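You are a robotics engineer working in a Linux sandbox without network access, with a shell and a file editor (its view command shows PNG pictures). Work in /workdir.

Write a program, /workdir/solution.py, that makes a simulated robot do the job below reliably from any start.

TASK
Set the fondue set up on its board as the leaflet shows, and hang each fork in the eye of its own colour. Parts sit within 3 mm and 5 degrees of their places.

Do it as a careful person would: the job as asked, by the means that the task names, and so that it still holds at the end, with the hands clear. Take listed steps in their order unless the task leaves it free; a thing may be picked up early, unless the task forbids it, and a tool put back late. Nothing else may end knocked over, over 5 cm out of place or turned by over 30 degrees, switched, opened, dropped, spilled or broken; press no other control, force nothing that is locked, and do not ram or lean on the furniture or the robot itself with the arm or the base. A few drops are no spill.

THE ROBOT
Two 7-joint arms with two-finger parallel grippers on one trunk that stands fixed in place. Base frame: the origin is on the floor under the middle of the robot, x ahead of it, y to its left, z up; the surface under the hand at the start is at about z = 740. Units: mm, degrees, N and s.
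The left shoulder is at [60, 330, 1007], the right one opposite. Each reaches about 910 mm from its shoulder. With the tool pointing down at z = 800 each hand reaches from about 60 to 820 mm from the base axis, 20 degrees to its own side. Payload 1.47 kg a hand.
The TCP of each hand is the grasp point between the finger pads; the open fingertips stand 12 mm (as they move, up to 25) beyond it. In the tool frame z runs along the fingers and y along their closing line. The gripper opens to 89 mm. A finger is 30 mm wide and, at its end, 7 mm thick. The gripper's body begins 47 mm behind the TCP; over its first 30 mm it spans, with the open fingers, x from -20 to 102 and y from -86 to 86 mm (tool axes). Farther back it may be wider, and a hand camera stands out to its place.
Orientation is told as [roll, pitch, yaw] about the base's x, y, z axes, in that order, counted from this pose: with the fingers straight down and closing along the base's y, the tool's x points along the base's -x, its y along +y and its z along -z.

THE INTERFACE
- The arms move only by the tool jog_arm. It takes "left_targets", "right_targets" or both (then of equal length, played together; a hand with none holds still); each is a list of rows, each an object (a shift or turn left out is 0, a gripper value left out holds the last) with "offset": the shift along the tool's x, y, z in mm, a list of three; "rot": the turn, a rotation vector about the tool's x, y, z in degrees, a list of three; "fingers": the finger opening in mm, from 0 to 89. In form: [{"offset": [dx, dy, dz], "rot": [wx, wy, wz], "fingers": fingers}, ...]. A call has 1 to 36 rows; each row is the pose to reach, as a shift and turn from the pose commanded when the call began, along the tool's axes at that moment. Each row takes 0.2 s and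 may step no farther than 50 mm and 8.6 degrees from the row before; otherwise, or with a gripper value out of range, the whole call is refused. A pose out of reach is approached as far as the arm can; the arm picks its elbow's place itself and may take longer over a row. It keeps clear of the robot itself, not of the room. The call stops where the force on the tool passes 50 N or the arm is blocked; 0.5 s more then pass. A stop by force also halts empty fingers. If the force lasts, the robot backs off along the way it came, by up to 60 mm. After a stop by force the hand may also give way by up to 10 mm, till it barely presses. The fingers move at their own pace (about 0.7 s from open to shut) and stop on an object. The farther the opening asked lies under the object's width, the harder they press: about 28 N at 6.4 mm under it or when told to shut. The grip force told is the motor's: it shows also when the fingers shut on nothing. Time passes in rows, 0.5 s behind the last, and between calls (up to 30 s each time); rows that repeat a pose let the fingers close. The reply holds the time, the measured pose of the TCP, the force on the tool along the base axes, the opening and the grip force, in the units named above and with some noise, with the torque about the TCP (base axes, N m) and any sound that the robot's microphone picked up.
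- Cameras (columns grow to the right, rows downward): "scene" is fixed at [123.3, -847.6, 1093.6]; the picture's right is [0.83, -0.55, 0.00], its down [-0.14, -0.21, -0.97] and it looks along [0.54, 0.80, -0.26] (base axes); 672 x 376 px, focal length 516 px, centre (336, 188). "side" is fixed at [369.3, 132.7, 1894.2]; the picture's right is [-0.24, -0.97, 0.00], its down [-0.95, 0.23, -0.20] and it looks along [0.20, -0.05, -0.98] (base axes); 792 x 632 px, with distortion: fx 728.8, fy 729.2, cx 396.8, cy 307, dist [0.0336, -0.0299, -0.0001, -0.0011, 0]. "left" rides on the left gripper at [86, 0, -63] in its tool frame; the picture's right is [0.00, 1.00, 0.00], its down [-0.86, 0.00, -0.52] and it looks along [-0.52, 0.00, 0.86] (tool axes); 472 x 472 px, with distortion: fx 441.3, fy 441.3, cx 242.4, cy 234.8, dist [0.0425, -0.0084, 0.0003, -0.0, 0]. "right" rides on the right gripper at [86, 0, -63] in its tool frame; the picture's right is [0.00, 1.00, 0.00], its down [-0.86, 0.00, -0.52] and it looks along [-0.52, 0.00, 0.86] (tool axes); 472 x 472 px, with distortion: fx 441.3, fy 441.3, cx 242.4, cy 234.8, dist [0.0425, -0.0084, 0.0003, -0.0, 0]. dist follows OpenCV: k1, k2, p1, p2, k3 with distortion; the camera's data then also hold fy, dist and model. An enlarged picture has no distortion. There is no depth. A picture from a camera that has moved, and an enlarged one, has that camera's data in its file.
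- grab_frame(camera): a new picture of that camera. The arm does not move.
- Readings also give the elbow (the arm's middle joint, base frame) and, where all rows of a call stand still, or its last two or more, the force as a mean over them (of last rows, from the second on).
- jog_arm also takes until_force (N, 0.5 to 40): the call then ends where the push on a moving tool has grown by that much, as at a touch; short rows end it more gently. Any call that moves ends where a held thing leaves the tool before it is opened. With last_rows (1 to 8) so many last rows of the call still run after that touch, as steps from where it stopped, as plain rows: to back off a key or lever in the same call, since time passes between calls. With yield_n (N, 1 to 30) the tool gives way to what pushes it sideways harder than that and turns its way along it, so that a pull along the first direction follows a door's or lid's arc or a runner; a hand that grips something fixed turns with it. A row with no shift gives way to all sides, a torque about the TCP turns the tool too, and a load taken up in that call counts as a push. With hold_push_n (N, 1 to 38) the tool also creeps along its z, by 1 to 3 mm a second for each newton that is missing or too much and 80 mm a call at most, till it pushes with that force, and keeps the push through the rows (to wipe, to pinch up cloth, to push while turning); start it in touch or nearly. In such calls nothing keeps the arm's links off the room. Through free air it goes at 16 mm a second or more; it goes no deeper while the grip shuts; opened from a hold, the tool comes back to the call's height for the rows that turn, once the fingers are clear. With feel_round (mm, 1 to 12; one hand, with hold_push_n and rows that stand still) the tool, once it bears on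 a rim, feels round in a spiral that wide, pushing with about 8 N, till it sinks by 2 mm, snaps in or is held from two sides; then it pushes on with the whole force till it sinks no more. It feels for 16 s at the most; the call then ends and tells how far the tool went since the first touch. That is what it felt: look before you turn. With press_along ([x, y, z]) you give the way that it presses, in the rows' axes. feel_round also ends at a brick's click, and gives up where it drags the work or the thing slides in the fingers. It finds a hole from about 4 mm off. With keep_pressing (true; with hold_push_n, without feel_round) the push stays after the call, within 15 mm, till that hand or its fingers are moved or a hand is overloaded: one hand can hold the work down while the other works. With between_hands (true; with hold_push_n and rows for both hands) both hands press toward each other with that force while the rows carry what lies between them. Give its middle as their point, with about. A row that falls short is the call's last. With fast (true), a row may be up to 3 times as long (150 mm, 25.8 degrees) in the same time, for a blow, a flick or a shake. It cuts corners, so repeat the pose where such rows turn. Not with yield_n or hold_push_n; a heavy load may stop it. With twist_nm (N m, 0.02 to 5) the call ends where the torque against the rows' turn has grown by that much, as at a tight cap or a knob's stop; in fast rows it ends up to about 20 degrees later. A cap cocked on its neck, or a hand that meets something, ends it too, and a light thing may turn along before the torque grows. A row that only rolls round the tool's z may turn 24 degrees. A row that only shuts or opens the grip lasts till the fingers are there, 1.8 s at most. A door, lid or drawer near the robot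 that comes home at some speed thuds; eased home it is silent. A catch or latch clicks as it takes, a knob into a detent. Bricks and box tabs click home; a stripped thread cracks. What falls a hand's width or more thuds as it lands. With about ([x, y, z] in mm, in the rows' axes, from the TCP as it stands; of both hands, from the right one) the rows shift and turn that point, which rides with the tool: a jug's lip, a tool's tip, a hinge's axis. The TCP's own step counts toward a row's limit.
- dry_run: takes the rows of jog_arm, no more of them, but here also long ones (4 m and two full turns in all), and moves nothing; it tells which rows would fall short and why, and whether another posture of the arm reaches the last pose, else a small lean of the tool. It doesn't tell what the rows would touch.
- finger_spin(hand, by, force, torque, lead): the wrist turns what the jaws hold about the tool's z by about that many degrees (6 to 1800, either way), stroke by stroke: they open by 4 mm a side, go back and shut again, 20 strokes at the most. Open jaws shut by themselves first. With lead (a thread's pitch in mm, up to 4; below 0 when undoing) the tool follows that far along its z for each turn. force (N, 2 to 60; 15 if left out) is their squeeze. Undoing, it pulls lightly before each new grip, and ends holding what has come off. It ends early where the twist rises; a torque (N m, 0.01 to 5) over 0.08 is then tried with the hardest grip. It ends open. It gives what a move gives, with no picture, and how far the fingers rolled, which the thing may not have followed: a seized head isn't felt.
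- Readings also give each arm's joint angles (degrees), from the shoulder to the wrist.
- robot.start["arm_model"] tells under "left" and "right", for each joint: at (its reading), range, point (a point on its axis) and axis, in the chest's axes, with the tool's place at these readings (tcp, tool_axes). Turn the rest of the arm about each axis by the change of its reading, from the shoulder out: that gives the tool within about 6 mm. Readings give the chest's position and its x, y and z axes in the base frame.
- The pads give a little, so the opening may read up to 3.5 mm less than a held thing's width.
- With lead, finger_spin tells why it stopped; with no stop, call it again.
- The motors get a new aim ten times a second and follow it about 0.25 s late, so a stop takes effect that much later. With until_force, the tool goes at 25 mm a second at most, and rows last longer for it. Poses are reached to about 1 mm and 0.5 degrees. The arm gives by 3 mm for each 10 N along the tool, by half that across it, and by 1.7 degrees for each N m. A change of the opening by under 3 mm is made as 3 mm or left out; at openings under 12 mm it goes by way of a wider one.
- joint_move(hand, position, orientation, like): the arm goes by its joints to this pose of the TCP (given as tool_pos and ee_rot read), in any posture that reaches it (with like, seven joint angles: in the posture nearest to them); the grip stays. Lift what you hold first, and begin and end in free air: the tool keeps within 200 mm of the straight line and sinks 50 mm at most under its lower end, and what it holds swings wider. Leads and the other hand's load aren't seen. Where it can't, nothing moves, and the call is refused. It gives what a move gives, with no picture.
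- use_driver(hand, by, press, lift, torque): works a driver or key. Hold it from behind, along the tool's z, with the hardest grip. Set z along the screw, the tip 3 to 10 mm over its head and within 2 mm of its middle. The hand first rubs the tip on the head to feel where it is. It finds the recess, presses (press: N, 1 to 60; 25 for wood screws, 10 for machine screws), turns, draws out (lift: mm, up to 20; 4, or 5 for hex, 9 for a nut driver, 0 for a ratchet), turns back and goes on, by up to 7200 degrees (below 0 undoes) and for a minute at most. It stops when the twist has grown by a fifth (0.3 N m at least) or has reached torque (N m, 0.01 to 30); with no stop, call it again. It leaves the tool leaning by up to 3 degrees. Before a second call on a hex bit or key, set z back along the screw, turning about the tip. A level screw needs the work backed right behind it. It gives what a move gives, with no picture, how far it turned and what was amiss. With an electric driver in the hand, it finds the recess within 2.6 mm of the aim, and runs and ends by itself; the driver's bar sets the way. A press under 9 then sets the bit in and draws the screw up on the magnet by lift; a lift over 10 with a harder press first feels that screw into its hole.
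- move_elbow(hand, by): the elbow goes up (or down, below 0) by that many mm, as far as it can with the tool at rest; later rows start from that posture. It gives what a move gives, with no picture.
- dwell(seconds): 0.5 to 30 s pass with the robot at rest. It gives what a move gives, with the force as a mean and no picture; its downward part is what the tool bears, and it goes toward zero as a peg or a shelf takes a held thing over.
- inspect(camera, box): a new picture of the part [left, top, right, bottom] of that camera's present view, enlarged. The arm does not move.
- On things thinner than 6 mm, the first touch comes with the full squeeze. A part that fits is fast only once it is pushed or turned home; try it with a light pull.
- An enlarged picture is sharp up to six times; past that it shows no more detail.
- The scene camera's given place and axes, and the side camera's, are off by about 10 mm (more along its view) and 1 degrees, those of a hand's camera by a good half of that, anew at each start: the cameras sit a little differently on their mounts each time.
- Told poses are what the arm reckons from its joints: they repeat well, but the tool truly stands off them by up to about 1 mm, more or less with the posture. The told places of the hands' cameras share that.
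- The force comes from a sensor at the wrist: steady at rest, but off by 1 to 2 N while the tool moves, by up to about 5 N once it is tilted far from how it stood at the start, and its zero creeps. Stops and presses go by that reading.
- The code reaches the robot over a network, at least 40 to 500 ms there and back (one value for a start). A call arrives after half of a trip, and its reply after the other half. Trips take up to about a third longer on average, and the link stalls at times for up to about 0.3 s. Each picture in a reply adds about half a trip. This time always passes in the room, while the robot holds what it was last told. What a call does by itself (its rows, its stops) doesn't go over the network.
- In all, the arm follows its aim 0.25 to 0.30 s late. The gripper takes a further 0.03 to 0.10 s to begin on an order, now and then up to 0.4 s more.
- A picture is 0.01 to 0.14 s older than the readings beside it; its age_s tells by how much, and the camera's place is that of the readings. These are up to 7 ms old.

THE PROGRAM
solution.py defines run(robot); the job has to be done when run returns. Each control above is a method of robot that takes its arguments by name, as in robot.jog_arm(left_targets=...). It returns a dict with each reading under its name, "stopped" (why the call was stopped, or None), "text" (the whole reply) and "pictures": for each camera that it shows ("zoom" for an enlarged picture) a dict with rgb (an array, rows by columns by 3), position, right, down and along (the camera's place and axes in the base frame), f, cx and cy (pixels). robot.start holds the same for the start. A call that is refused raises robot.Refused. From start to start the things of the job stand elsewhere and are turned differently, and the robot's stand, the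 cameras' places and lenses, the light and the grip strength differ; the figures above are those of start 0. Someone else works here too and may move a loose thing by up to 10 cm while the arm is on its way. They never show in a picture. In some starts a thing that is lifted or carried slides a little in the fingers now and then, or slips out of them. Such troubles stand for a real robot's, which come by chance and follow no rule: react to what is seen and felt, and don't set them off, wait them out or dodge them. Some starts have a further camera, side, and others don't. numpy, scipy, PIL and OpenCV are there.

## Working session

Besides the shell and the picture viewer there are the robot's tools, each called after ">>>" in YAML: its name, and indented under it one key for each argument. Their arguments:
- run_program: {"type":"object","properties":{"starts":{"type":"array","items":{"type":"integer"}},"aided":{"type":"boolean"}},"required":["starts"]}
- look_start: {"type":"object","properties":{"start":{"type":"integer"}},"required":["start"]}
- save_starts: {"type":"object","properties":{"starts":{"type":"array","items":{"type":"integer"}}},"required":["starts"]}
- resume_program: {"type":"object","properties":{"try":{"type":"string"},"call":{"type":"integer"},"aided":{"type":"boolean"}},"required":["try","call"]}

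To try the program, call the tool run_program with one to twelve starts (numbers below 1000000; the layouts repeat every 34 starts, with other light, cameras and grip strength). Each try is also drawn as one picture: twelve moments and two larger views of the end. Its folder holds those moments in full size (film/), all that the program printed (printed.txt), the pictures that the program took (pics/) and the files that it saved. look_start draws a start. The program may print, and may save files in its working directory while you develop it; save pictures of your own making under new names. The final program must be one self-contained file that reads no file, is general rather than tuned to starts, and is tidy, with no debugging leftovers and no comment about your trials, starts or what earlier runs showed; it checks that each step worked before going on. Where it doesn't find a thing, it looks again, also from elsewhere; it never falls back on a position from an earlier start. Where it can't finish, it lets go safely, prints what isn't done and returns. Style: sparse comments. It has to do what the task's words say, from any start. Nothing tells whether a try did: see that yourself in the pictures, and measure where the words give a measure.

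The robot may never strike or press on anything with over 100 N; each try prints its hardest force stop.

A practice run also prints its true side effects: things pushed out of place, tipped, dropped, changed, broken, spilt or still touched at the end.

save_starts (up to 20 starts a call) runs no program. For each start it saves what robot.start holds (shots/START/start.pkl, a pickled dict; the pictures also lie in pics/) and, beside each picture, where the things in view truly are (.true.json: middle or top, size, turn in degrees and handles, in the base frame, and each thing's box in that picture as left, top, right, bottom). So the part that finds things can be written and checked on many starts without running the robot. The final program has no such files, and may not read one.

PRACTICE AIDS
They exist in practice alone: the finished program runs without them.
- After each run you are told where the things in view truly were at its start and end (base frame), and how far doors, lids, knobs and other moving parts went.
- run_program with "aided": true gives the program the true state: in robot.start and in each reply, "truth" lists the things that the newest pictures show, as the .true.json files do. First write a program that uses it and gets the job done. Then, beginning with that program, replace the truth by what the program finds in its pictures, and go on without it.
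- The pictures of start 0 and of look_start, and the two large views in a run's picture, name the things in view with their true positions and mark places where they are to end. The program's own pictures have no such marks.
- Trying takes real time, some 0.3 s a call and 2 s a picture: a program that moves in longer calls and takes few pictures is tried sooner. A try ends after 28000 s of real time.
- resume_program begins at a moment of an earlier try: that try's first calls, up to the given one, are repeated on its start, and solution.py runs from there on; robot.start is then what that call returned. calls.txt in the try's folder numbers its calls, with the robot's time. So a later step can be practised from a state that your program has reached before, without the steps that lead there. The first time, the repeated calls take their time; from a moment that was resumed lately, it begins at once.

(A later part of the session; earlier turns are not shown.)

View /workdir/dev/m.png

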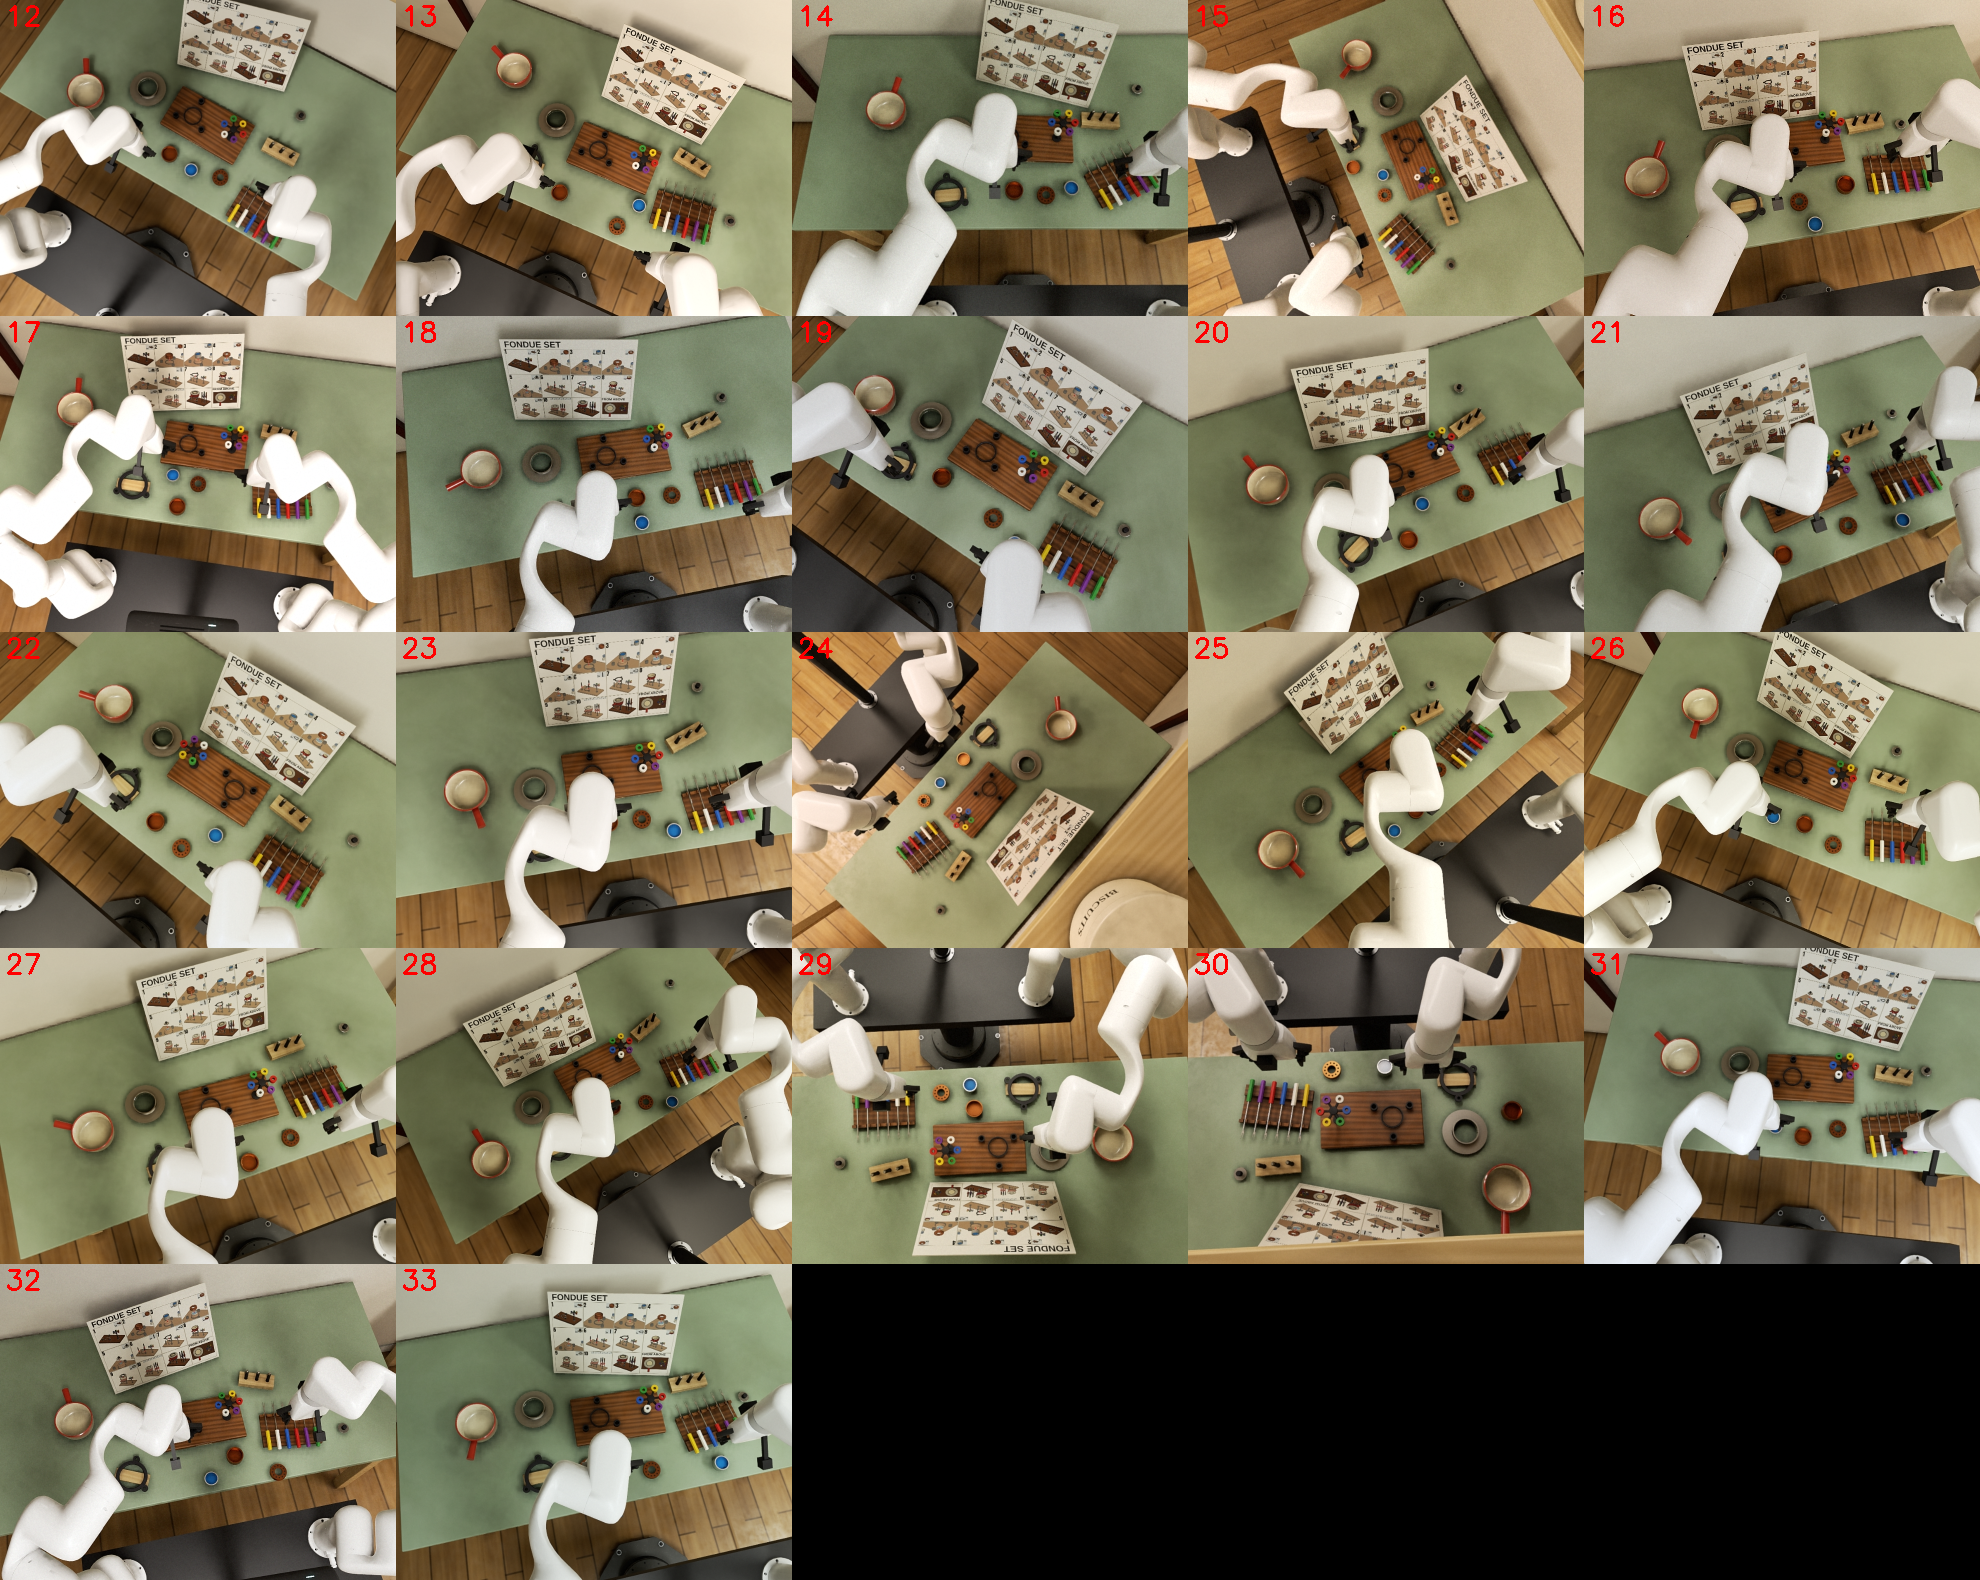

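>>> look_start:
  start: 30

```text
time_s: 0.0
left_tool_pos: [443.2, 133.1, 1023.6]
left_ee_rot: [0.0, 0.0, 0.0]
left_contact_force: [0.0, 0.0, 0.0]
left_moment: [0.0, 0.0, 0.0]
left_finger_gap: 88.9
left_finger_force: 0.1
left_joint angles: [45.7, -9.5, -17.2, 117.4, -2.9, 71.8, -150.3]
left_elbow: [72.0, 339.9, 1304.2]
right_tool_pos: [413.3, -208.1, 1034.0]
right_ee_rot: [0.0, -0.1, 0.0]
right_contact_force: [0.0, 0.0, 0.0]
right_moment: [0.0, 0.0, 0.0]
right_finger_gap: 88.9
right_finger_force: 0.0
right_joint angles: [80.1, -33.8, -47.9, 125.0, -24.9, 80.1, -137.9]
right_elbow: [75.0, -469.0, 1270.0]
chest position: [0.0, 0.1, 1006.9]
chest axes: [[1.0, 0.0, 0.0], [0.0, 1.0, 0.0], [0.0, 0.0, 1.0]]
pictures: runs/003_start30/pics/000_scene.png, runs/003_start30/pics/000_right.png, runs/003_start30/pics/000_left.png, runs/003_start30/pics/000_side.png
```

```bash
cd /workdir; cat > solution.py <<'E'
import numpy as np, cv2
def run(robot):
    def sv(r,n,k='zoom'):
        cv2.imwrite(n+'.png', r['pictures'][k]['rgb'][...,::-1])
    r=robot.inspect(camera='side',box=[300,50,690,270]); sv(r,'leaf')
    print({k:v for k,v in r['pictures']['zoom'].items() if k!='rgb'}, r['pictures']['zoom']['rgb'].shape)
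    print(r['text'])
    for i,b in enumerate([[300,60,440,170],[430,55,570,165],[305,130,445,240],[425,125,565,235]]):
        r=robot.inspect(camera='side',box=b); sv(r,'leaf%d'%i)
        print(r['pictures']['zoom']['rgb'].shape)
    r=robot.grab_frame(camera='left'); print(r['text'], r.keys())
    r=robot.jog_arm(left_targets=[{'offset':[0,0,-10]}]); print(r['text'], r.keys(), r['pictures'].keys())
    r=robot.dry_run(left_targets=[{'offset':[0,0,-10]},{'offset':[-900,0,-10]}]); print(r)
    print([a for a in dir(robot) if not a.startswith('__')])
E
```

```text
(no output)
```

>>> run_program:
  starts: [1]
  aided: true

```text
start 1: the program ran to its end; ended at 3 s after 8 calls; force stops 0; side effects: none; picture: runs/004_start1/film.png
truly, at the start (base frame, mm): fondue board middle [547.0, 43.0, 812.0], turned -92.0 degrees; stove leg middle [618.0, -180.0, 785.0], turned -63.0 degrees; stove leg middle [636.0, -216.0, 785.0], turned -63.0 degrees; stove leg middle [654.0, -252.0, 785.0], turned -63.0 degrees; burner bowl middle [338.0, 67.0, 753.0], turned 159.0 degrees; fuel tin middle [316.0, -130.0, 756.0], turned 5.0 degrees; burner cover middle [380.0, -40.0, 747.0], turned 74.0 degrees; burner snuffer middle [648.0, -346.0, 752.0], turned 32.0 degrees; stove ring middle [457.0, 346.0, 756.0], turned -77.0 degrees; fondue pot middle [575.0, 557.0, 775.0], turned -168.0 degrees; splash guard middle [677.0, 342.0, 753.0], turned -12.0 degrees; red fondue fork middle [451.0, -312.0, 761.0], turned -102.0 degrees; yellow fondue fork middle [473.0, -212.0, 761.0], turned -102.0 degrees; green fondue fork middle [437.0, -378.0, 761.0], turned -102.0 degrees; blue fondue fork middle [459.0, -279.0, 761.0], turned -102.0 degrees;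 white fondue fork middle [466.0, -245.0, 761.0], turned -102.0 degrees
truly, at the end (base frame, mm): fondue board middle [547.0, 43.0, 812.0], turned -92.0 degrees; stove leg middle [618.0, -180.0, 785.0], turned -63.0 degrees; stove leg middle [636.0, -216.0, 785.0], turned -63.0 degrees; stove leg middle [654.0, -252.0, 785.0], turned -63.0 degrees; burner bowl middle [338.0, 67.0, 753.0], turned 159.0 degrees; fuel tin middle [316.0, -130.0, 756.0], turned 5.0 degrees; burner cover middle [380.0, -40.0, 747.0], turned 74.0 degrees; burner snuffer middle [648.0, -346.0, 752.0], turned 32.0 degrees; stove ring middle [457.0, 346.0, 756.0], turned -77.0 degrees; fondue pot middle [575.0, 557.0, 775.0], turned -168.0 degrees; splash guard middle [677.0, 342.0, 753.0], turned -12.0 degrees; red fondue fork middle [451.0, -312.0, 761.0], turned -102.0 degrees; yellow fondue fork middle [473.0, -212.0, 761.0], turned -102.0 degrees; green fondue fork middle [437.0, -378.0, 761.0], turned -102.0 degrees; blue fondue fork middle [459.0, -279.0, 761.0], turned -102.0 degrees; white fondue fork middle [466.0, -245.0, 761.0], turned -102.0 degrees
t': 'row 2 (row 2: the arm is stretched; short by 638.0 mm and 0.0 degrees; no clear posture reaches the last pose from here)', 'truth': [{'name': 'fondue board', 'centre': [547.0, 43.0, 812.0], 'size': [310.0, 170.0, 145.0], 'yaw': -92.0, 'tilt': 0, 'foot_top_z': [740.0, 885.0]}, {'name': 'stove leg', 'centre': [618.0, -180.0, 785.0], 'size': [12.0, 12.0, 80.0], 'yaw': -63.0, 'tilt': 0, 'foot_top_z': [745.0, 825.0]}, {'name': 'stove leg', 'centre': [636.0, -216.0, 785.0], 'size': [12.0, 12.0, 80.0], 'yaw': -63.0, 'tilt': 0, 'foot_top_z': [745.0, 825.0]}, {'name': 'stove leg', 'centre': [654.0, -252.0, 785.0], 'size': [12.0, 12.0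, 80.0], 'yaw': -63.0, 'tilt': 0, 'foot_top_z': [745.0, 825.0]}, {'name': 'burner bowl', 'centre': [338.0, 67.0, 753.0], 'size': [58.0, 58.0, 26.0], 'yaw': 159.0, 'tilt': 0, 'foot_top_z': [740.0, 766.0]}, {'name': 'fuel tin', 'centre': [316.0, -130.0, 756.0], 'size': [47.0, 47.0, 32.0], 'yaw': 5.0, 'tilt': 0, 'foot_top_z': [740.0, 772.0]}, {'name': 'burner cover', 'centre': [380.0, -40.0, 747.0], 'size': [58.0, 58.0, 14.0], 'yaw': 74.0, 'tilt': 0, 'foot_top_z': [740.0, 754.0]}, {'name': 'burner snuffer', 'centre': [648.0, -346.0, 752.0], 'size': [38.0, 38.0, 24.0], 'yaw': 32.0, 'tilt': 0, 'foot_top_z': [740.0, 764.0]}, {'name': 'stove ring', 'centre': [457.0, 346.0, 756.0], 'size': [130.0, 127.0, 8.0], 'yaw': -77.0, 'tilt': 0, 'foot_top_z': [752.0, 760.0]}, {'name': 'fondue pot', 'centre': [575.0, 557.0, 775.0], 'size': [132.0, 192.0, 69.0], 'yaw': -168.0, 'tilt': 0, 'foot_top_z': [740.0, 809.0]}, {'name': 'splash guard', 'centre': [677.0, 342.0, 753.0], 'size': [136.0, 136.0, 26.0], 'yaw': -12.0, 'tilt': 0, 'foot_top_z': [740.0, 766.0]}, {'name': 'red fondue fork', 'centre': [451.0, -312.0, 761.0], 'size': [13.0, 13.0, 185.0], 'yaw': -102.0, 'tilt': 90, 'foot_top_z': [754.0, 767.0]}, {'name': 'yellow fondue fork', 'centre': [473.0, -212.0, 761.0], 'size': [13.0, 13.0, 185.0], 'yaw': -102.0, 'tilt': 90, 'foot_top_z': [754.0, 767.0]}, {'name': 'green fondue fork', 'centre': [437.0, -378.0, 761.0], 'size': [13.0, 13.0, 185.0], 'yaw': -102.0, 'tilt': 90, 'foot_top_z': [754.0, 767.0]}, {'name': 'blue fondue fork', 'centre': [459.0, -279.0, 761.0], 'size': [13.0, 13.0, 185.0], 'yaw': -102.0, 'tilt': 90, 'foot_top_z': [754.0, 767.0]}, {'name': 'white fondue fork', 'centre': [466.0, -245.0, 761.0], 'size': [13.0, 13.0, 185.0], 'yaw': -102.0, 'tilt': 90, 'foot_top_z': [754.0, 767.0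]}], 'pictures': {}}
['Refused', '_answer', '_n', 'start']
```

```bash
cd /workdir; ls -R runs/004_start1; cut -c1-400 runs/004_start1/printed.txt; cat runs/004_start1/calls.txt
```

```text
runs/004_start1:
calls.txt
film
film.png
leaf.png
leaf0.png
leaf1.png
leaf2.png
leaf3.png
pics
printed.txt
solution.py

runs/004_start1/film:
00_0s.png
01_0s.png
02_0s.png
03_0s.png
04_0s.png
05_0s.png
06_3s.png
07_3s.png
08_3s.png
09_3s.png
10_3s.png
11_3s.png

runs/004_start1/pics:
000_left.json
000_left.png
000_right.json
000_right.png
000_scene.json
000_scene.png
000_side.json
000_side.png
001_zoom.json
001_zoom.png
002_zoom.json
002_zoom.png
003_zoom.json
003_zoom.png
004_zoom.json
004_zoom.png
005_zoom.json
005_zoom.png
006_left.json
006_left.png
{'position': array([ 240.9,  183.8, 1904.9]), 'right': array([-0.1913, -0.9815,  0.    ]), 'down': array([-0.9457,  0.1843, -0.2677]), 'along': array([ 0.2628, -0.0512, -0.9635]), 'f': 1342.8, 'cx': 196.8, 'cy': 614.0, 'age_s': 0.041} (632, 792, 3)
2.04 times; it has an f, cx and cy of its own
(632, 792, 3)
(632, 792, 3)
(632, 792, 3)
(632, 792, 3)
taken dict_keys(['stopped', 'text', 'taken', 'truth', 'pictures'])
time_s: 2.4
left_tool_pos: [442.0, 136.8, 1004.8]
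left_ee_rot: [0.0, 0.0, 0.1]
left_contact_force: [-0.2, 0.1, 0.1]
left_moment: [-0.01, -0.02, 0.0]
left_finger_gap: 88.8
left_finger_force: 0.0
left_joint angles: [40.0, -9.5, -12.3, 120.6, -2.1, 68.6, -151.3]
left_elbow: [68.8, 337.0, 1304.1]
right_tool_pos: [434.3, -159.8, 1018.1]
right_ee_rot: [0.0, 0.0, 0.0]
right_contact_force: [-0.2, 0.0, -0.1]
right_moment: [0.0, -0.02, 0.0]
right_finger_gap: 88.8
right_finger_force: 0.0
right_joint angles: [83.0, -21.7, -50.8, 121.4, -17.4, 73.5, -140.6]
right_elbow: [90.9, -411.9, 1291.0]
left joints allow a turn about the tool's z of: [20.0, -330.0]
chest position: [0.1, 0.1, 1007.0]
chest axes: [[1.0, 0.0, 0.0], [0.0, 1.0, 0.0], [0.0, 0.0, 1.0]] dict_keys(['stopped', 'text', 'time_s', 'left_tool_pos', 'left_ee_rot', 'left_contact_force', 'left_moment', 'left_finger_gap', 'left_finger_force', 'left_joint angles', 'left_elbow', 'right_tool_pos', 'right_ee_rot', 'right_contact_force', 'right_moment', 'right_finger_gap', 'right_finger_force', 'right_joint angles', 'right_elbow', 
{'stopped': None, 'text': 'left hand would fall short: row 2 (row 2: the arm is stretched; short by 638.0 mm and 0.0 degrees; no clear posture reaches the last pose from here)', 'left hand would fall short': 'row 2 (row 2: the arm is stretched; short by 638.0 mm and 0.0 degrees; no clear posture reaches the last pose from here)', 'truth': [{'name': 'fondue board', 'centre': [547.0, 43.0, 812.0], '
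['Refused', '_answer', '_n', 'start']
1 0.1 s inspect
2 0.4 s inspect
3 0.6 s inspect
4 0.9 s inspect
5 1.1 s inspect
6 1.4 s grab_frame
7 2.4 s jog_arm
8 2.6 s dry_run
```

View /workdir/runs/003_start30/pics/000_side.png

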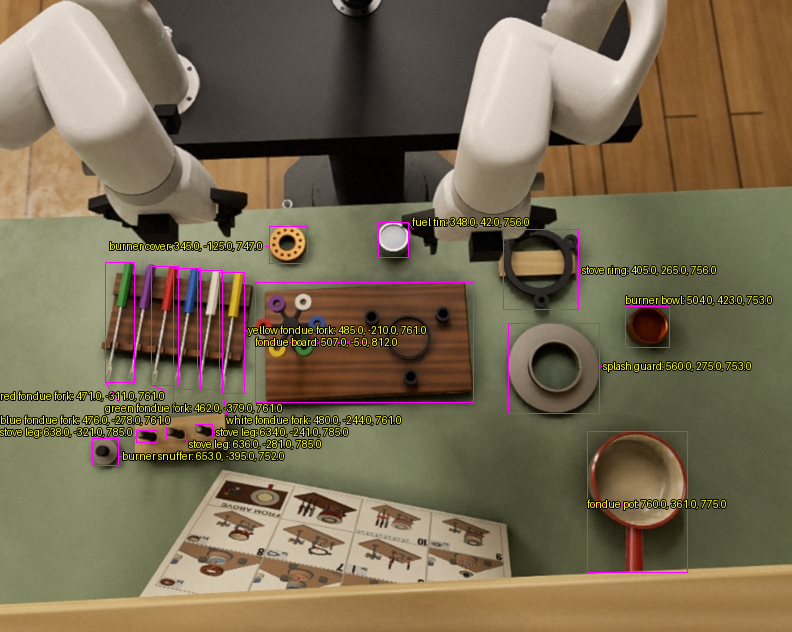

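View /workdir/runs/004_start1/film.png

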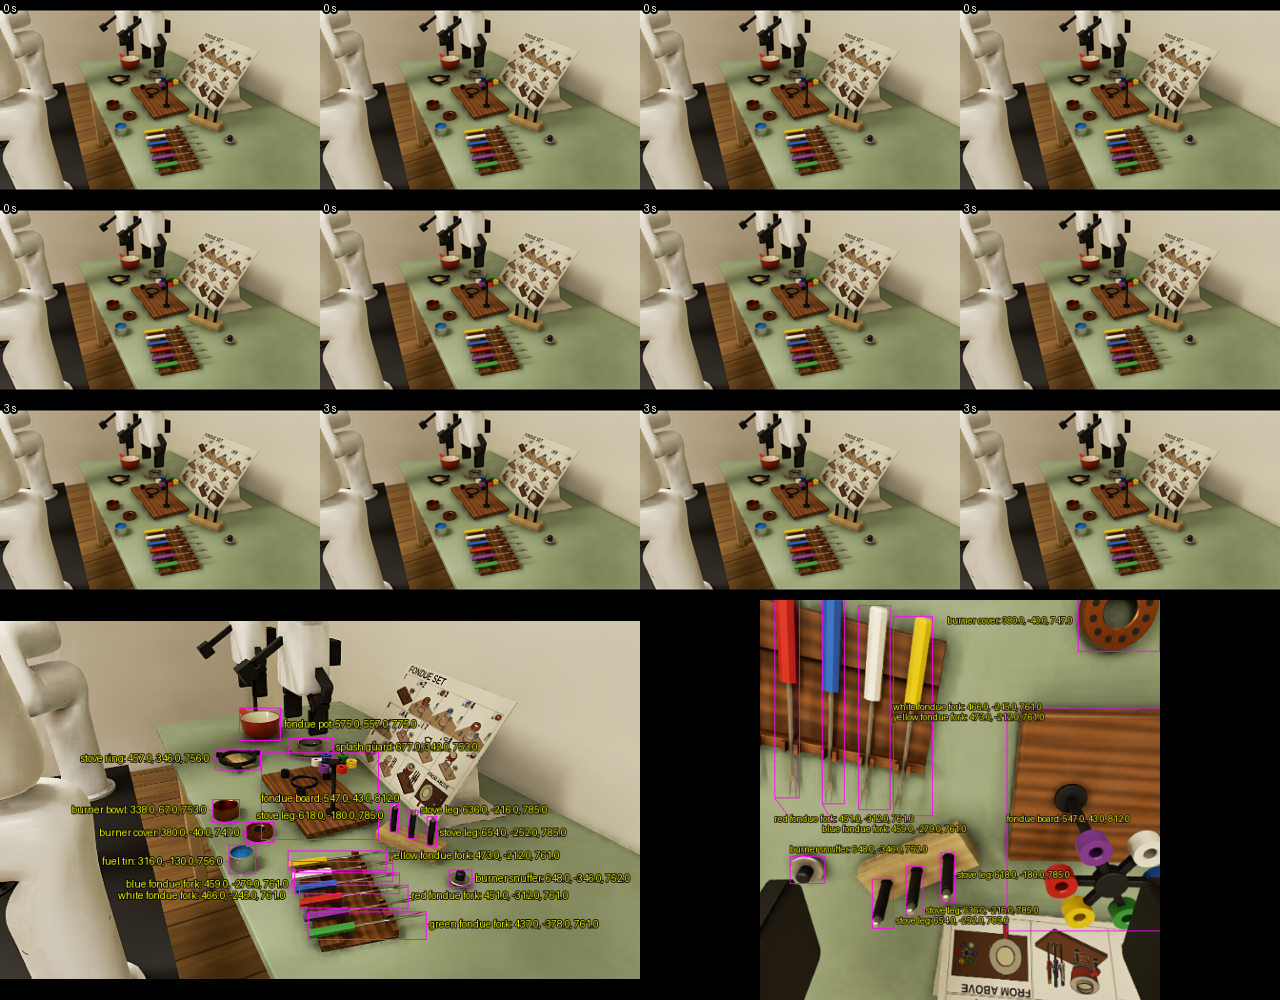

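View /workdir/runs/004_start1/leaf.png

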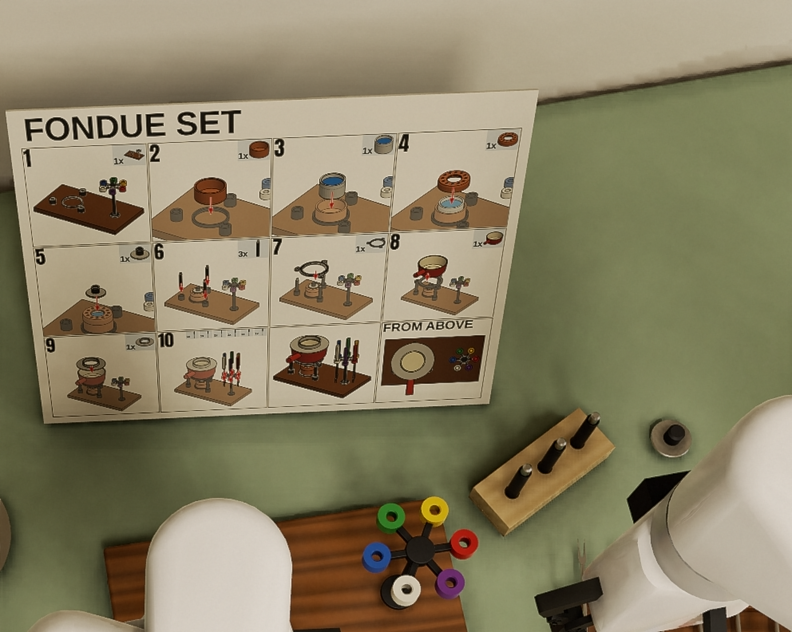

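```bash
cd /workdir/runs/004_start1; python3 -c "
import cv2,numpy as np
I=[cv2.imread('leaf%d.png'%i) for i in range(4)]
cv2.imwrite('/workdir/dev/m.png',np.vstack([np.hstack(I[:2]),np.hstack(I[2:])]))"
```

```text
(no output)
```

View /workdir/dev/m.png

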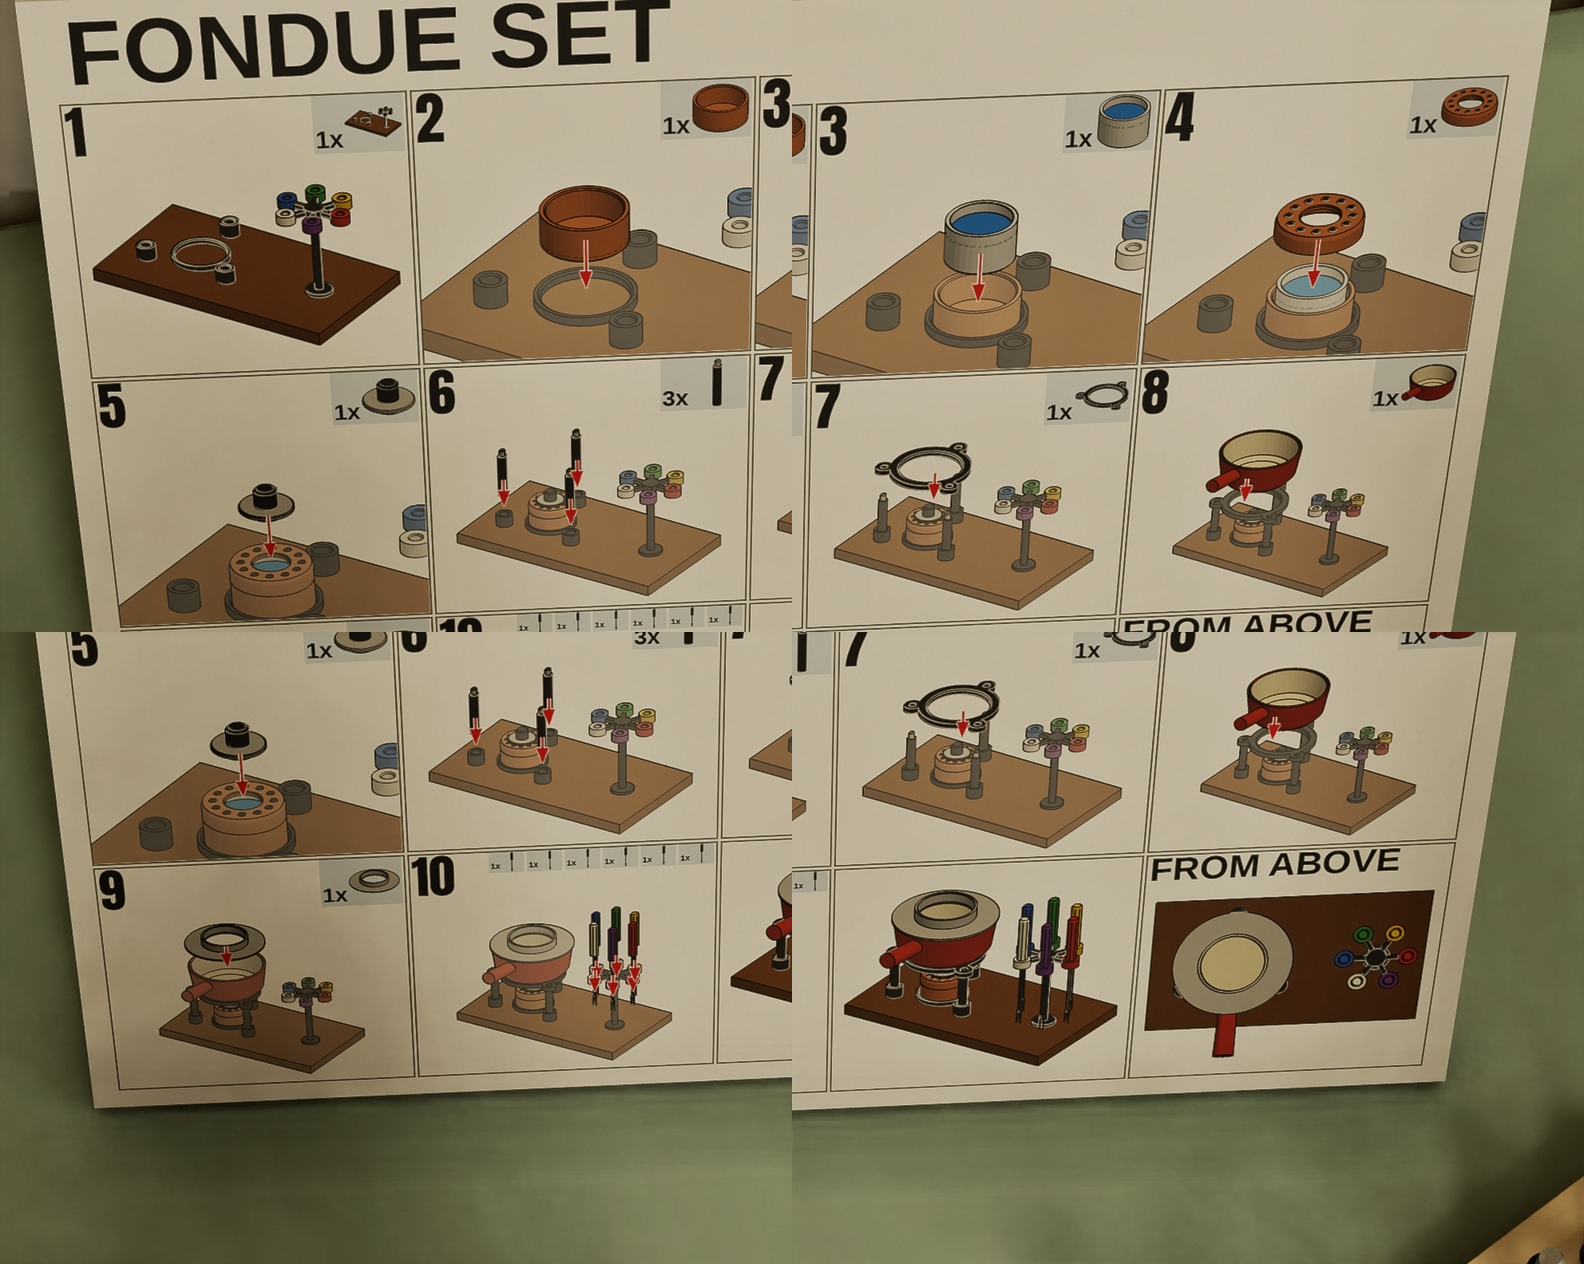

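```bash
cd /workdir; cat > dev/xbase.py <<'E'
import numpy as np, cv2, pickle
from scipy.spatial.transform import Rotation as Rot
R0=np.diag([-1.,1,-1])
def ori(az,tilt):
    return Rot.from_euler('ZY',[az,-tilt],degrees=True).as_matrix()@np.diag([1.,-1,-1])
LOG=[]
class H:
    last=None
    def __init__(s,robot,n):
        s.r=robot; s.n=n; H.last=robot.start
        s.az=-180. if n=='left' else 180.; s.tilt=0.
    @property
    def p(s): return np.array(H.last[s.n+'_tool_pos'])
    @property
    def R(s): return Rot.from_euler('xyz',H.last[s.n+'_ee_rot'],degrees=True).as_matrix()@R0
    def plan(s,p,az,tilt,step=40,fingers=None):
        p0=s.p; n=int(max(np.linalg.norm(p-p0)/step,(abs(az-s.az)+abs(tilt-s.tilt))/7.5))+1
        return [(p0+(p-p0)*k/n,ori(s.az+(az-s.az)*k/n,s.tilt+(tilt-s.tilt)*k/n)) for k in range(1,n+1)]
    def rows(s,P,fingers=None):
        p0,R=s.p,s.R
        rows=[dict(offset=(R.T@(q-p0)).tolist(),rot=Rot.from_matrix(R.T@Q).as_rotvec(degrees=True).tolist()) for q,Q in P]
        if fingers is not None:
            for r in rows: r['fingers']=fingers
        return rows
    def go(s,p,az=None,tilt=None,step=40,fingers=None,**kw):
        p=np.array(p,float); az=s.az if az is None else az; tilt=s.tilt if tilt is None else tilt
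        P=s.plan(p,az,tilt,step)
        for i in range(0,len(P),20):
            H.last=s.r.jog_arm(**{s.n+'_targets':s.rows(P[i:i+20],fingers)},**kw)
            if H.last['stopped']: print('STOP',H.last['stopped']); break
        s.az,s.tilt=az,tilt
        e=np.linalg.norm(s.p-p); a=np.degrees(Rot.from_matrix(s.R.T@ori(az,tilt)).magnitude())
        if e>1.5 or a>1: print('off',s.n,p,az,tilt,round(e,1),round(a,1),H.last[s.n+'_joint angles'])
        return H.last
    def grip(s,w):
        H.last=s.r.jog_arm(**{s.n+'_targets':[dict(fingers=w)]}); return H.last
    def camto(s,target,dist,az,tilt,**kw):
        R=ori(az,tilt); c=np.array(target,float)-R@np.array([-.517,0,.856])*dist
        return s.go(c-R@np.array([86,0,-63.]),az,tilt,**kw)
    def pic(s,tag,box=None):
        r=s.r.grab_frame(camera=s.n) if box is None else s.r.inspect(camera=s.n,box=box)
        p=r['pictures'][s.n if box is None else 'zoom']
        LOG.append(dict(tag=tag,hand=s.n,pic=p,read={k:v for k,v in H.last.items() if k not in('pictures','truth','text')},truth=r.get('truth')))
        return p
def dump(): pickle.dump(LOG,open('log.pkl','wb'))
def truth(robot):
    T={}
    for t in robot.start['truth']: T.setdefault(t['name'],[]).append(t)
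    return T
E
cat > dev/x1.py <<'E'
def run(robot):
    L=H(robot,'left'); R=H(robot,'right'); T=truth(robot)
    c=lambda n,i=0: np.array(T[n][i]['centre'])
    try:
        R.go([400,-400,1080],0,31); print(H.last['text'])
        L.go([400,300,1080],0,31); print(H.last['text'])
        L.pic('surveyL'); R.pic('surveyR')
        b=c('fondue board')
        for n,d in (('fondue pot',260),('splash guard',220),('stove ring',220),('burner bowl',170)):
            p=c(n); az=np.degrees(np.arctan2(p[1]-330,p[0]-60))
            L.camto(p,d+30,az,31 if p[0]>450 else 15); L.pic(n+' top',[60,60,412,412])
            L.camto(p,d+50,az+90,-10); L.pic(n+' obl',[86,86,386,386])
            L.go(L.p+[0,0,60])
        L.go([450,200,1050],0,31)
        L.camto([b[0],b[1]+70,755],250,-20,31); L.pic('stove top',[60,60,412,412])
        L.camto([b[0],b[1]+70,755],280,60,-10); L.pic('stove obl',[86,86,386,386])
        L.go([400,400,1080],0,31)
        R.go([450,-200,1080],20,31)
        R.camto([b[0],b[1]-90,885],200,20,31); R.pic('tree top',[106,106,366,366])
        R.camto([b[0],b[1]-90,830],300,-100,-15); R.pic('tree obl',[86,86,386,386])
        for n,d in (('fuel tin',170),('burner cover',170),('burner snuffer',200),('stove leg',220),('blue fondue fork',250)):
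            p=c(n,1 if n=='stove leg' else 0); az=np.degrees(np.arctan2(p[1]+330,p[0]-60))
            R.go([R.p[0],R.p[1],1030])
            R.camto(p,d+40,az,31 if p[0]>450 else 15); R.pic(n+' top',[136,136,336,336] if 'fork' not in n else [36,36,436,436])
            R.camto(p,d+70,az-90,-15); R.pic(n+' obl',[136,136,336,336] if 'fork' not in n else [56,56,416,416])
    finally: dump()
E
cat dev/xbase.py dev/x1.py > solution.py
```

```text
(no output)
```

>>> run_program:
  starts: [1]
  aided: true

```text
start 1: the program ran to its end; ended at 135 s after 66 calls; force stops 0; side effects: none; picture: runs/005_start1/film.png
truly, at the start (base frame, mm): fondue board middle [547.0, 43.0, 812.0], turned -92.0 degrees; stove leg middle [618.0, -180.0, 785.0], turned -63.0 degrees; stove leg middle [636.0, -216.0, 785.0], turned -63.0 degrees; stove leg middle [654.0, -252.0, 785.0], turned -63.0 degrees; burner bowl middle [338.0, 67.0, 753.0], turned 159.0 degrees; fuel tin middle [316.0, -130.0, 756.0], turned 5.0 degrees; burner cover middle [380.0, -40.0, 747.0], turned 74.0 degrees; burner snuffer middle [648.0, -346.0, 752.0], turned 32.0 degrees; stove ring middle [457.0, 346.0, 756.0], turned -77.0 degrees; fondue pot middle [575.0, 557.0, 775.0], turned -168.0 degrees; splash guard middle [677.0, 342.0, 753.0], turned -12.0 degrees; red fondue fork middle [451.0, -312.0, 761.0], turned -102.0 degrees; yellow fondue fork middle [473.0, -212.0, 761.0], turned -102.0 degrees; green fondue fork middle [437.0, -378.0, 761.0], turned -102.0 degrees; blue fondue fork middle [459.0, -279.0, 761.0], turned -102.0 degrees; white fondue fork middle [466.0, -245.0, 761.0], turned -102.0 degrees
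truly, at the end (base frame, mm): fondue board middle [547.0, 43.0, 812.0], turned -92.0 degrees; stove leg middle [618.0, -180.0, 785.0], turned -63.0 degrees; stove leg middle [636.0, -216.0, 785.0], turned -63.0 degrees; stove leg middle [654.0, -252.0, 785.0], turned -63.0 degrees; burner bowl middle [338.0, 67.0, 753.0], turned 159.0 degrees; fuel tin middle [316.0, -130.0, 756.0], turned 5.0 degrees; burner cover middle [380.0, -40.0, 747.0], turned 74.0 degrees; burner snuffer middle [648.0, -346.0, 752.0], turned 32.0 degrees; stove ring middle [457.0, 346.0, 756.0], turned -77.0 degrees; fondue pot middle [575.0, 557.0, 775.0], turned -168.0 degrees; splash guard middle [677.0, 342.0, 753.0], turned -12.0 degrees; red fondue fork middle [451.0, -312.0, 761.0], turned -102.0 degrees; yellow fondue fork middle [473.0, -212.0, 761.0], turned -102.0 degrees; green fondue fork middle [437.0, -378.0, 761.0], turned -102.0 degrees; blue fondue fork middle [459.0, -279.0, 761.0], turned -102.0 degrees; white fondue fork middle [466.0, -245.0, 761.0], turned -102.0 degrees
time_s: 7.2
left_tool_pos: [442.3, 136.6, 994.7]
left_ee_rot: [0.0, 0.0, 0.1]
left_contact_force: [0.1, 0.0, 0.2]
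left_moment: [0.0, 0.02, 0.0]
left_finger_gap: 88.8
left_finger_force: 0.1
left_joint angles: [40.0, -9.0, -12.4, 121.8, -2.1, 67.0, -151.4]
left_elbow: [71.1, 336.1, 1303.9]
right_tool_pos: [399.8, -400.5, 1080.5]
right_ee_rot: [0.0, 31.0, -179.9]
right_contact_force: [0.7, 0.1, 0.0]
right_moment: [-0.02, 0.09, 0.01]
right_finger_gap: 88.8
right_finger_force: 0.1
right_joint angles: [7.5, -53.4, -17.4, 149.7, -13.1, 51.6, -1.7]
right_elbow: [-141.0, -371.9, 1221.8]
right joints allow a turn about the tool's z of: [240.0, -210.0]
chest position: [0.1, 0.1, 1007.0]
chest axes: [[1.0, 0.0, 0.0], [0.0, 1.0, 0.0], [0.0, 0.0, 1.0]]
time_s: 14.4
left_tool_pos: [399.5, 300.0, 1079.7]
left_ee_rot: [0.2, 31.0, -179.8]
left_contact_force: [0.1, 0.3, 0.7]
left_moment: [-0.03, 0.07, -0.03]
left_finger_gap: 88.8
left_finger_force: 0.0
left_joint angles: [-7.0, -53.6, 10.2, 151.0, 9.8, 51.2, -2.5]
left_elbow: [-142.0, 296.1, 1223.0]
right_tool_pos: [399.8, -400.5, 1080.6]
right_ee_rot: [0.1, 31.0, -179.8]
right_contact_force: [0.9, 0.3, -0.1]
right_moment: [-0.04, 0.1, -0.01]
right_finger_gap: 88.8
right_finger_force: 0.1
right_joint angles: [7.6, -53.4, -17.4, 149.6, -13.1, 51.7, -1.7]
right_elbow: [-140.9, -373.0, 1222.1]
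left joints allow a turn about the tool's z of: [230.0, -220.0]
chest position: [0.1, 0.1, 1007.0]
chest axes: [[1.0, 0.0, 0.0], [0.0, 1.0, 0.0], [0.0, 0.0, 1.0]]
off left [531.32654697 656.08294409 961.38884674] 113.78676730800512 -10 1.5 0.3 [-35.9, 22.0, -3.1, 88.8, 11.3, 71.9, 71.4]
off right [ 607.29397466 -344.89235305  893.7075602 ] -1.558684206210823 31 1.6 0.2 [2.3, 6.7, -3.5, 135.8, 2.1, 6.6, -1.7]
off right [ 657.2 -324.7 1030. ] -78.80488857370003 -15 1.6 0.5 [3.8, 29.0, -13.3, 68.3, 20.5, 88.4, 68.8]
```

```bash
cd /workdir; cat > dev/showlog.py <<'E'
import pickle,sys,cv2,numpy as np
L=pickle.load(open(sys.argv[1]+'/log.pkl','rb')); ids=eval(sys.argv[2]); nc=int(sys.argv[3]); sc=float(sys.argv[4]) if len(sys.argv)>4 else 1
ims=[]
for i in ids:
    im=L[i]['pic']['rgb'][...,::-1].copy()
    if len(sys.argv)>5: im=(255*(im/255.)**float(sys.argv[5])).astype(np.uint8)
    im=cv2.resize(im,None,fx=sc,fy=sc,interpolation=cv2.INTER_AREA if sc<1 else cv2.INTER_CUBIC)
    cv2.putText(im,'%d %s'%(i,L[i]['tag']),(5,18),0,0.55,(255,0,255),1); ims.append(im)
h=max(i.shape[0] for i in ims);w=max(i.shape[1] for i in ims)
ims=[np.pad(i,((0,h-i.shape[0]),(0,w-i.shape[1]),(0,0))) for i in ims]
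while len(ims)%nc: ims.append(ims[0]*0)
cv2.imwrite('dev/m.png',np.vstack([np.hstack(ims[i:i+nc]) for i in range(0,len(ims),nc)]))
print(len(L))
E
python3 dev/showlog.py runs/005_start1 "range(0,12)" 4
```

```text
24
```

View /workdir/dev/m.png

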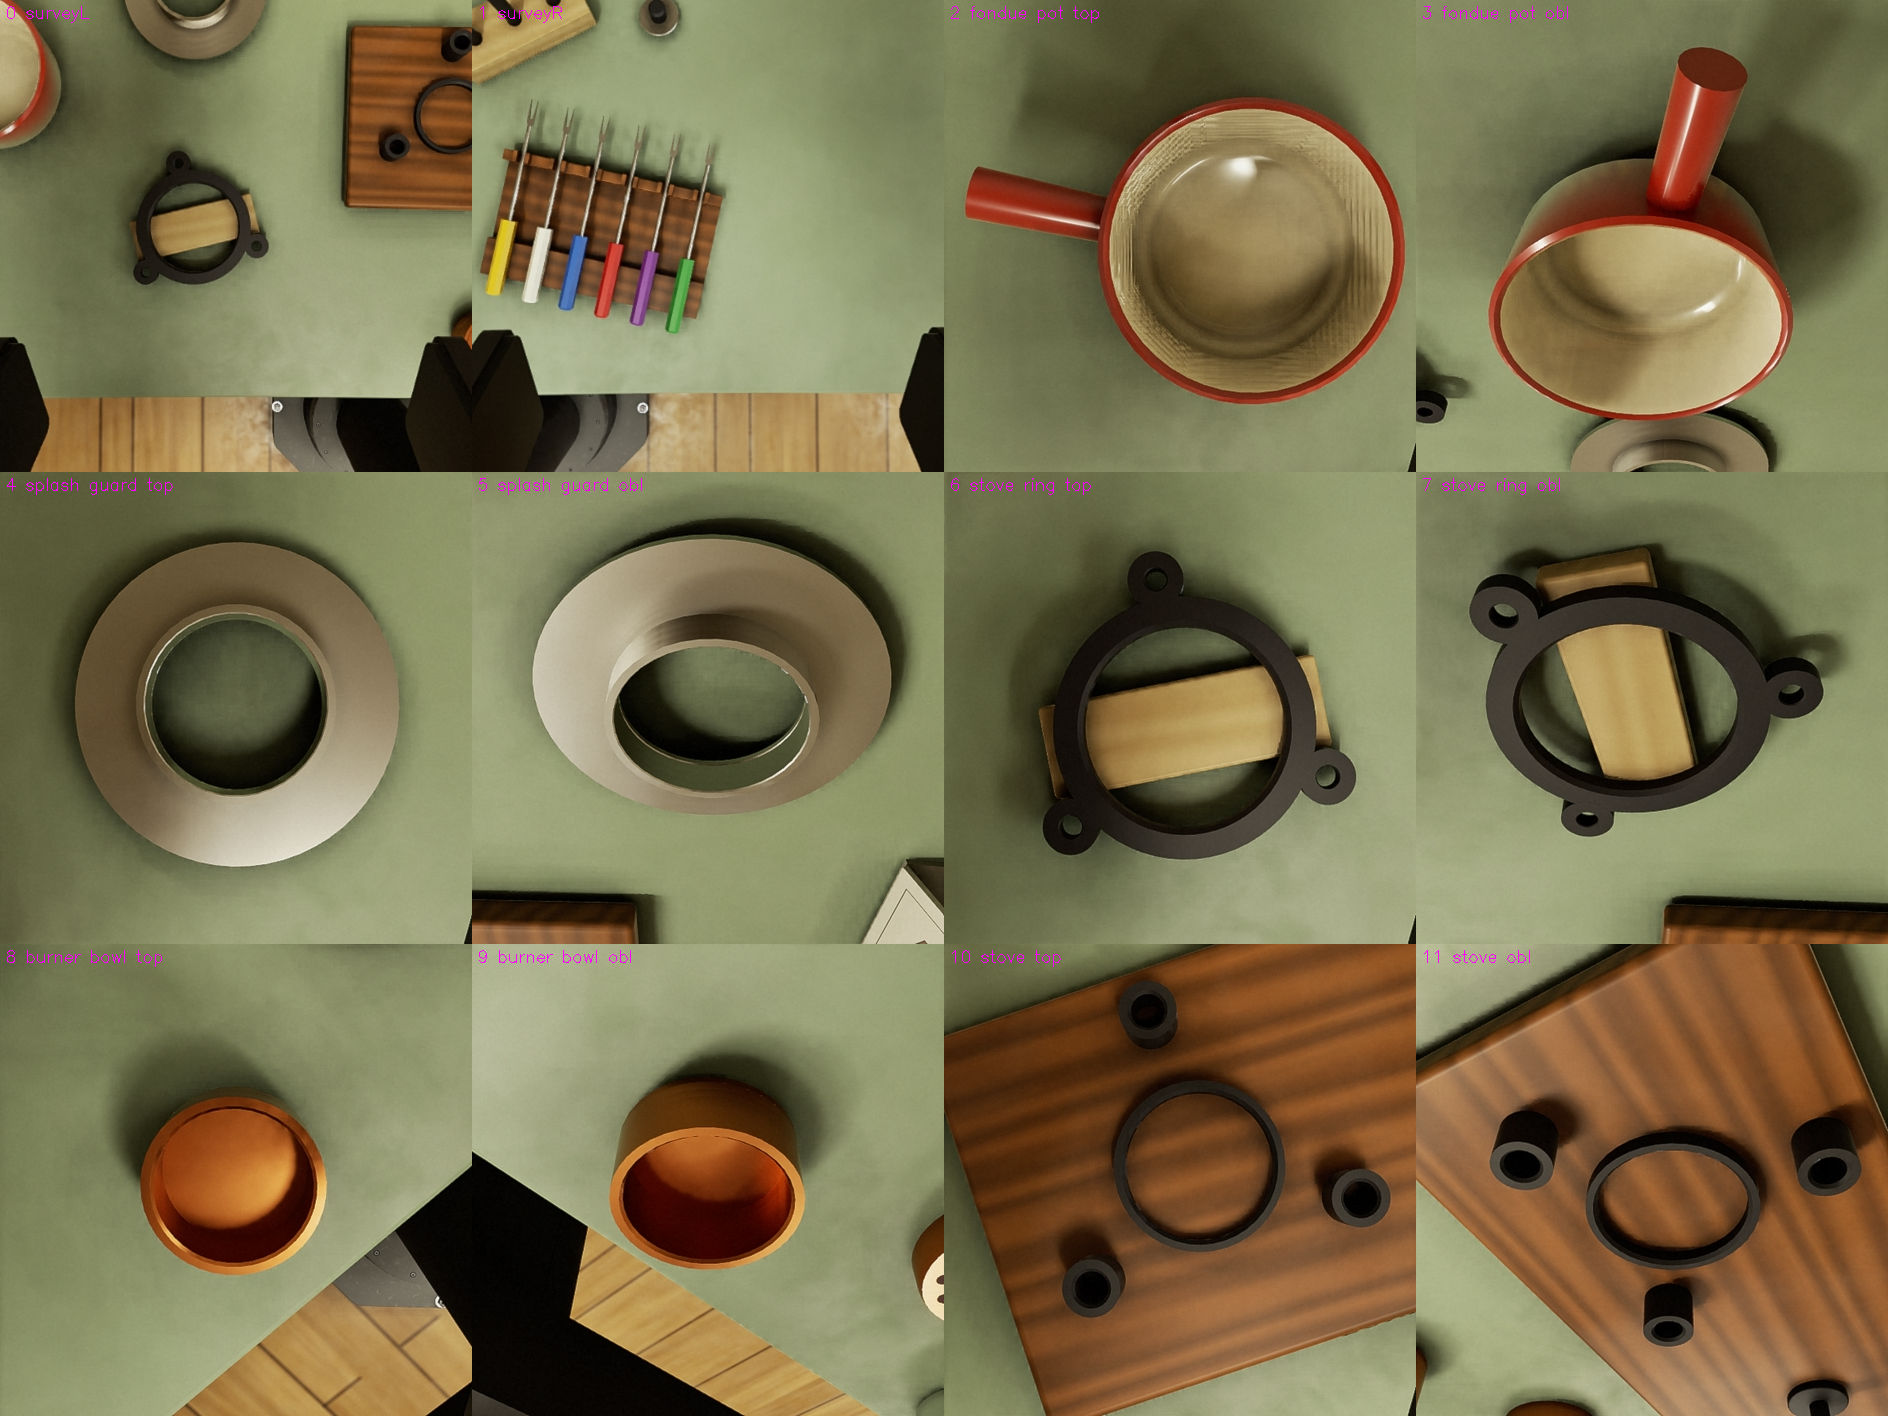

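```bash
cd /workdir; python3 dev/showlog.py runs/005_start1 "range(12,24)" 4
```

```text
24
```

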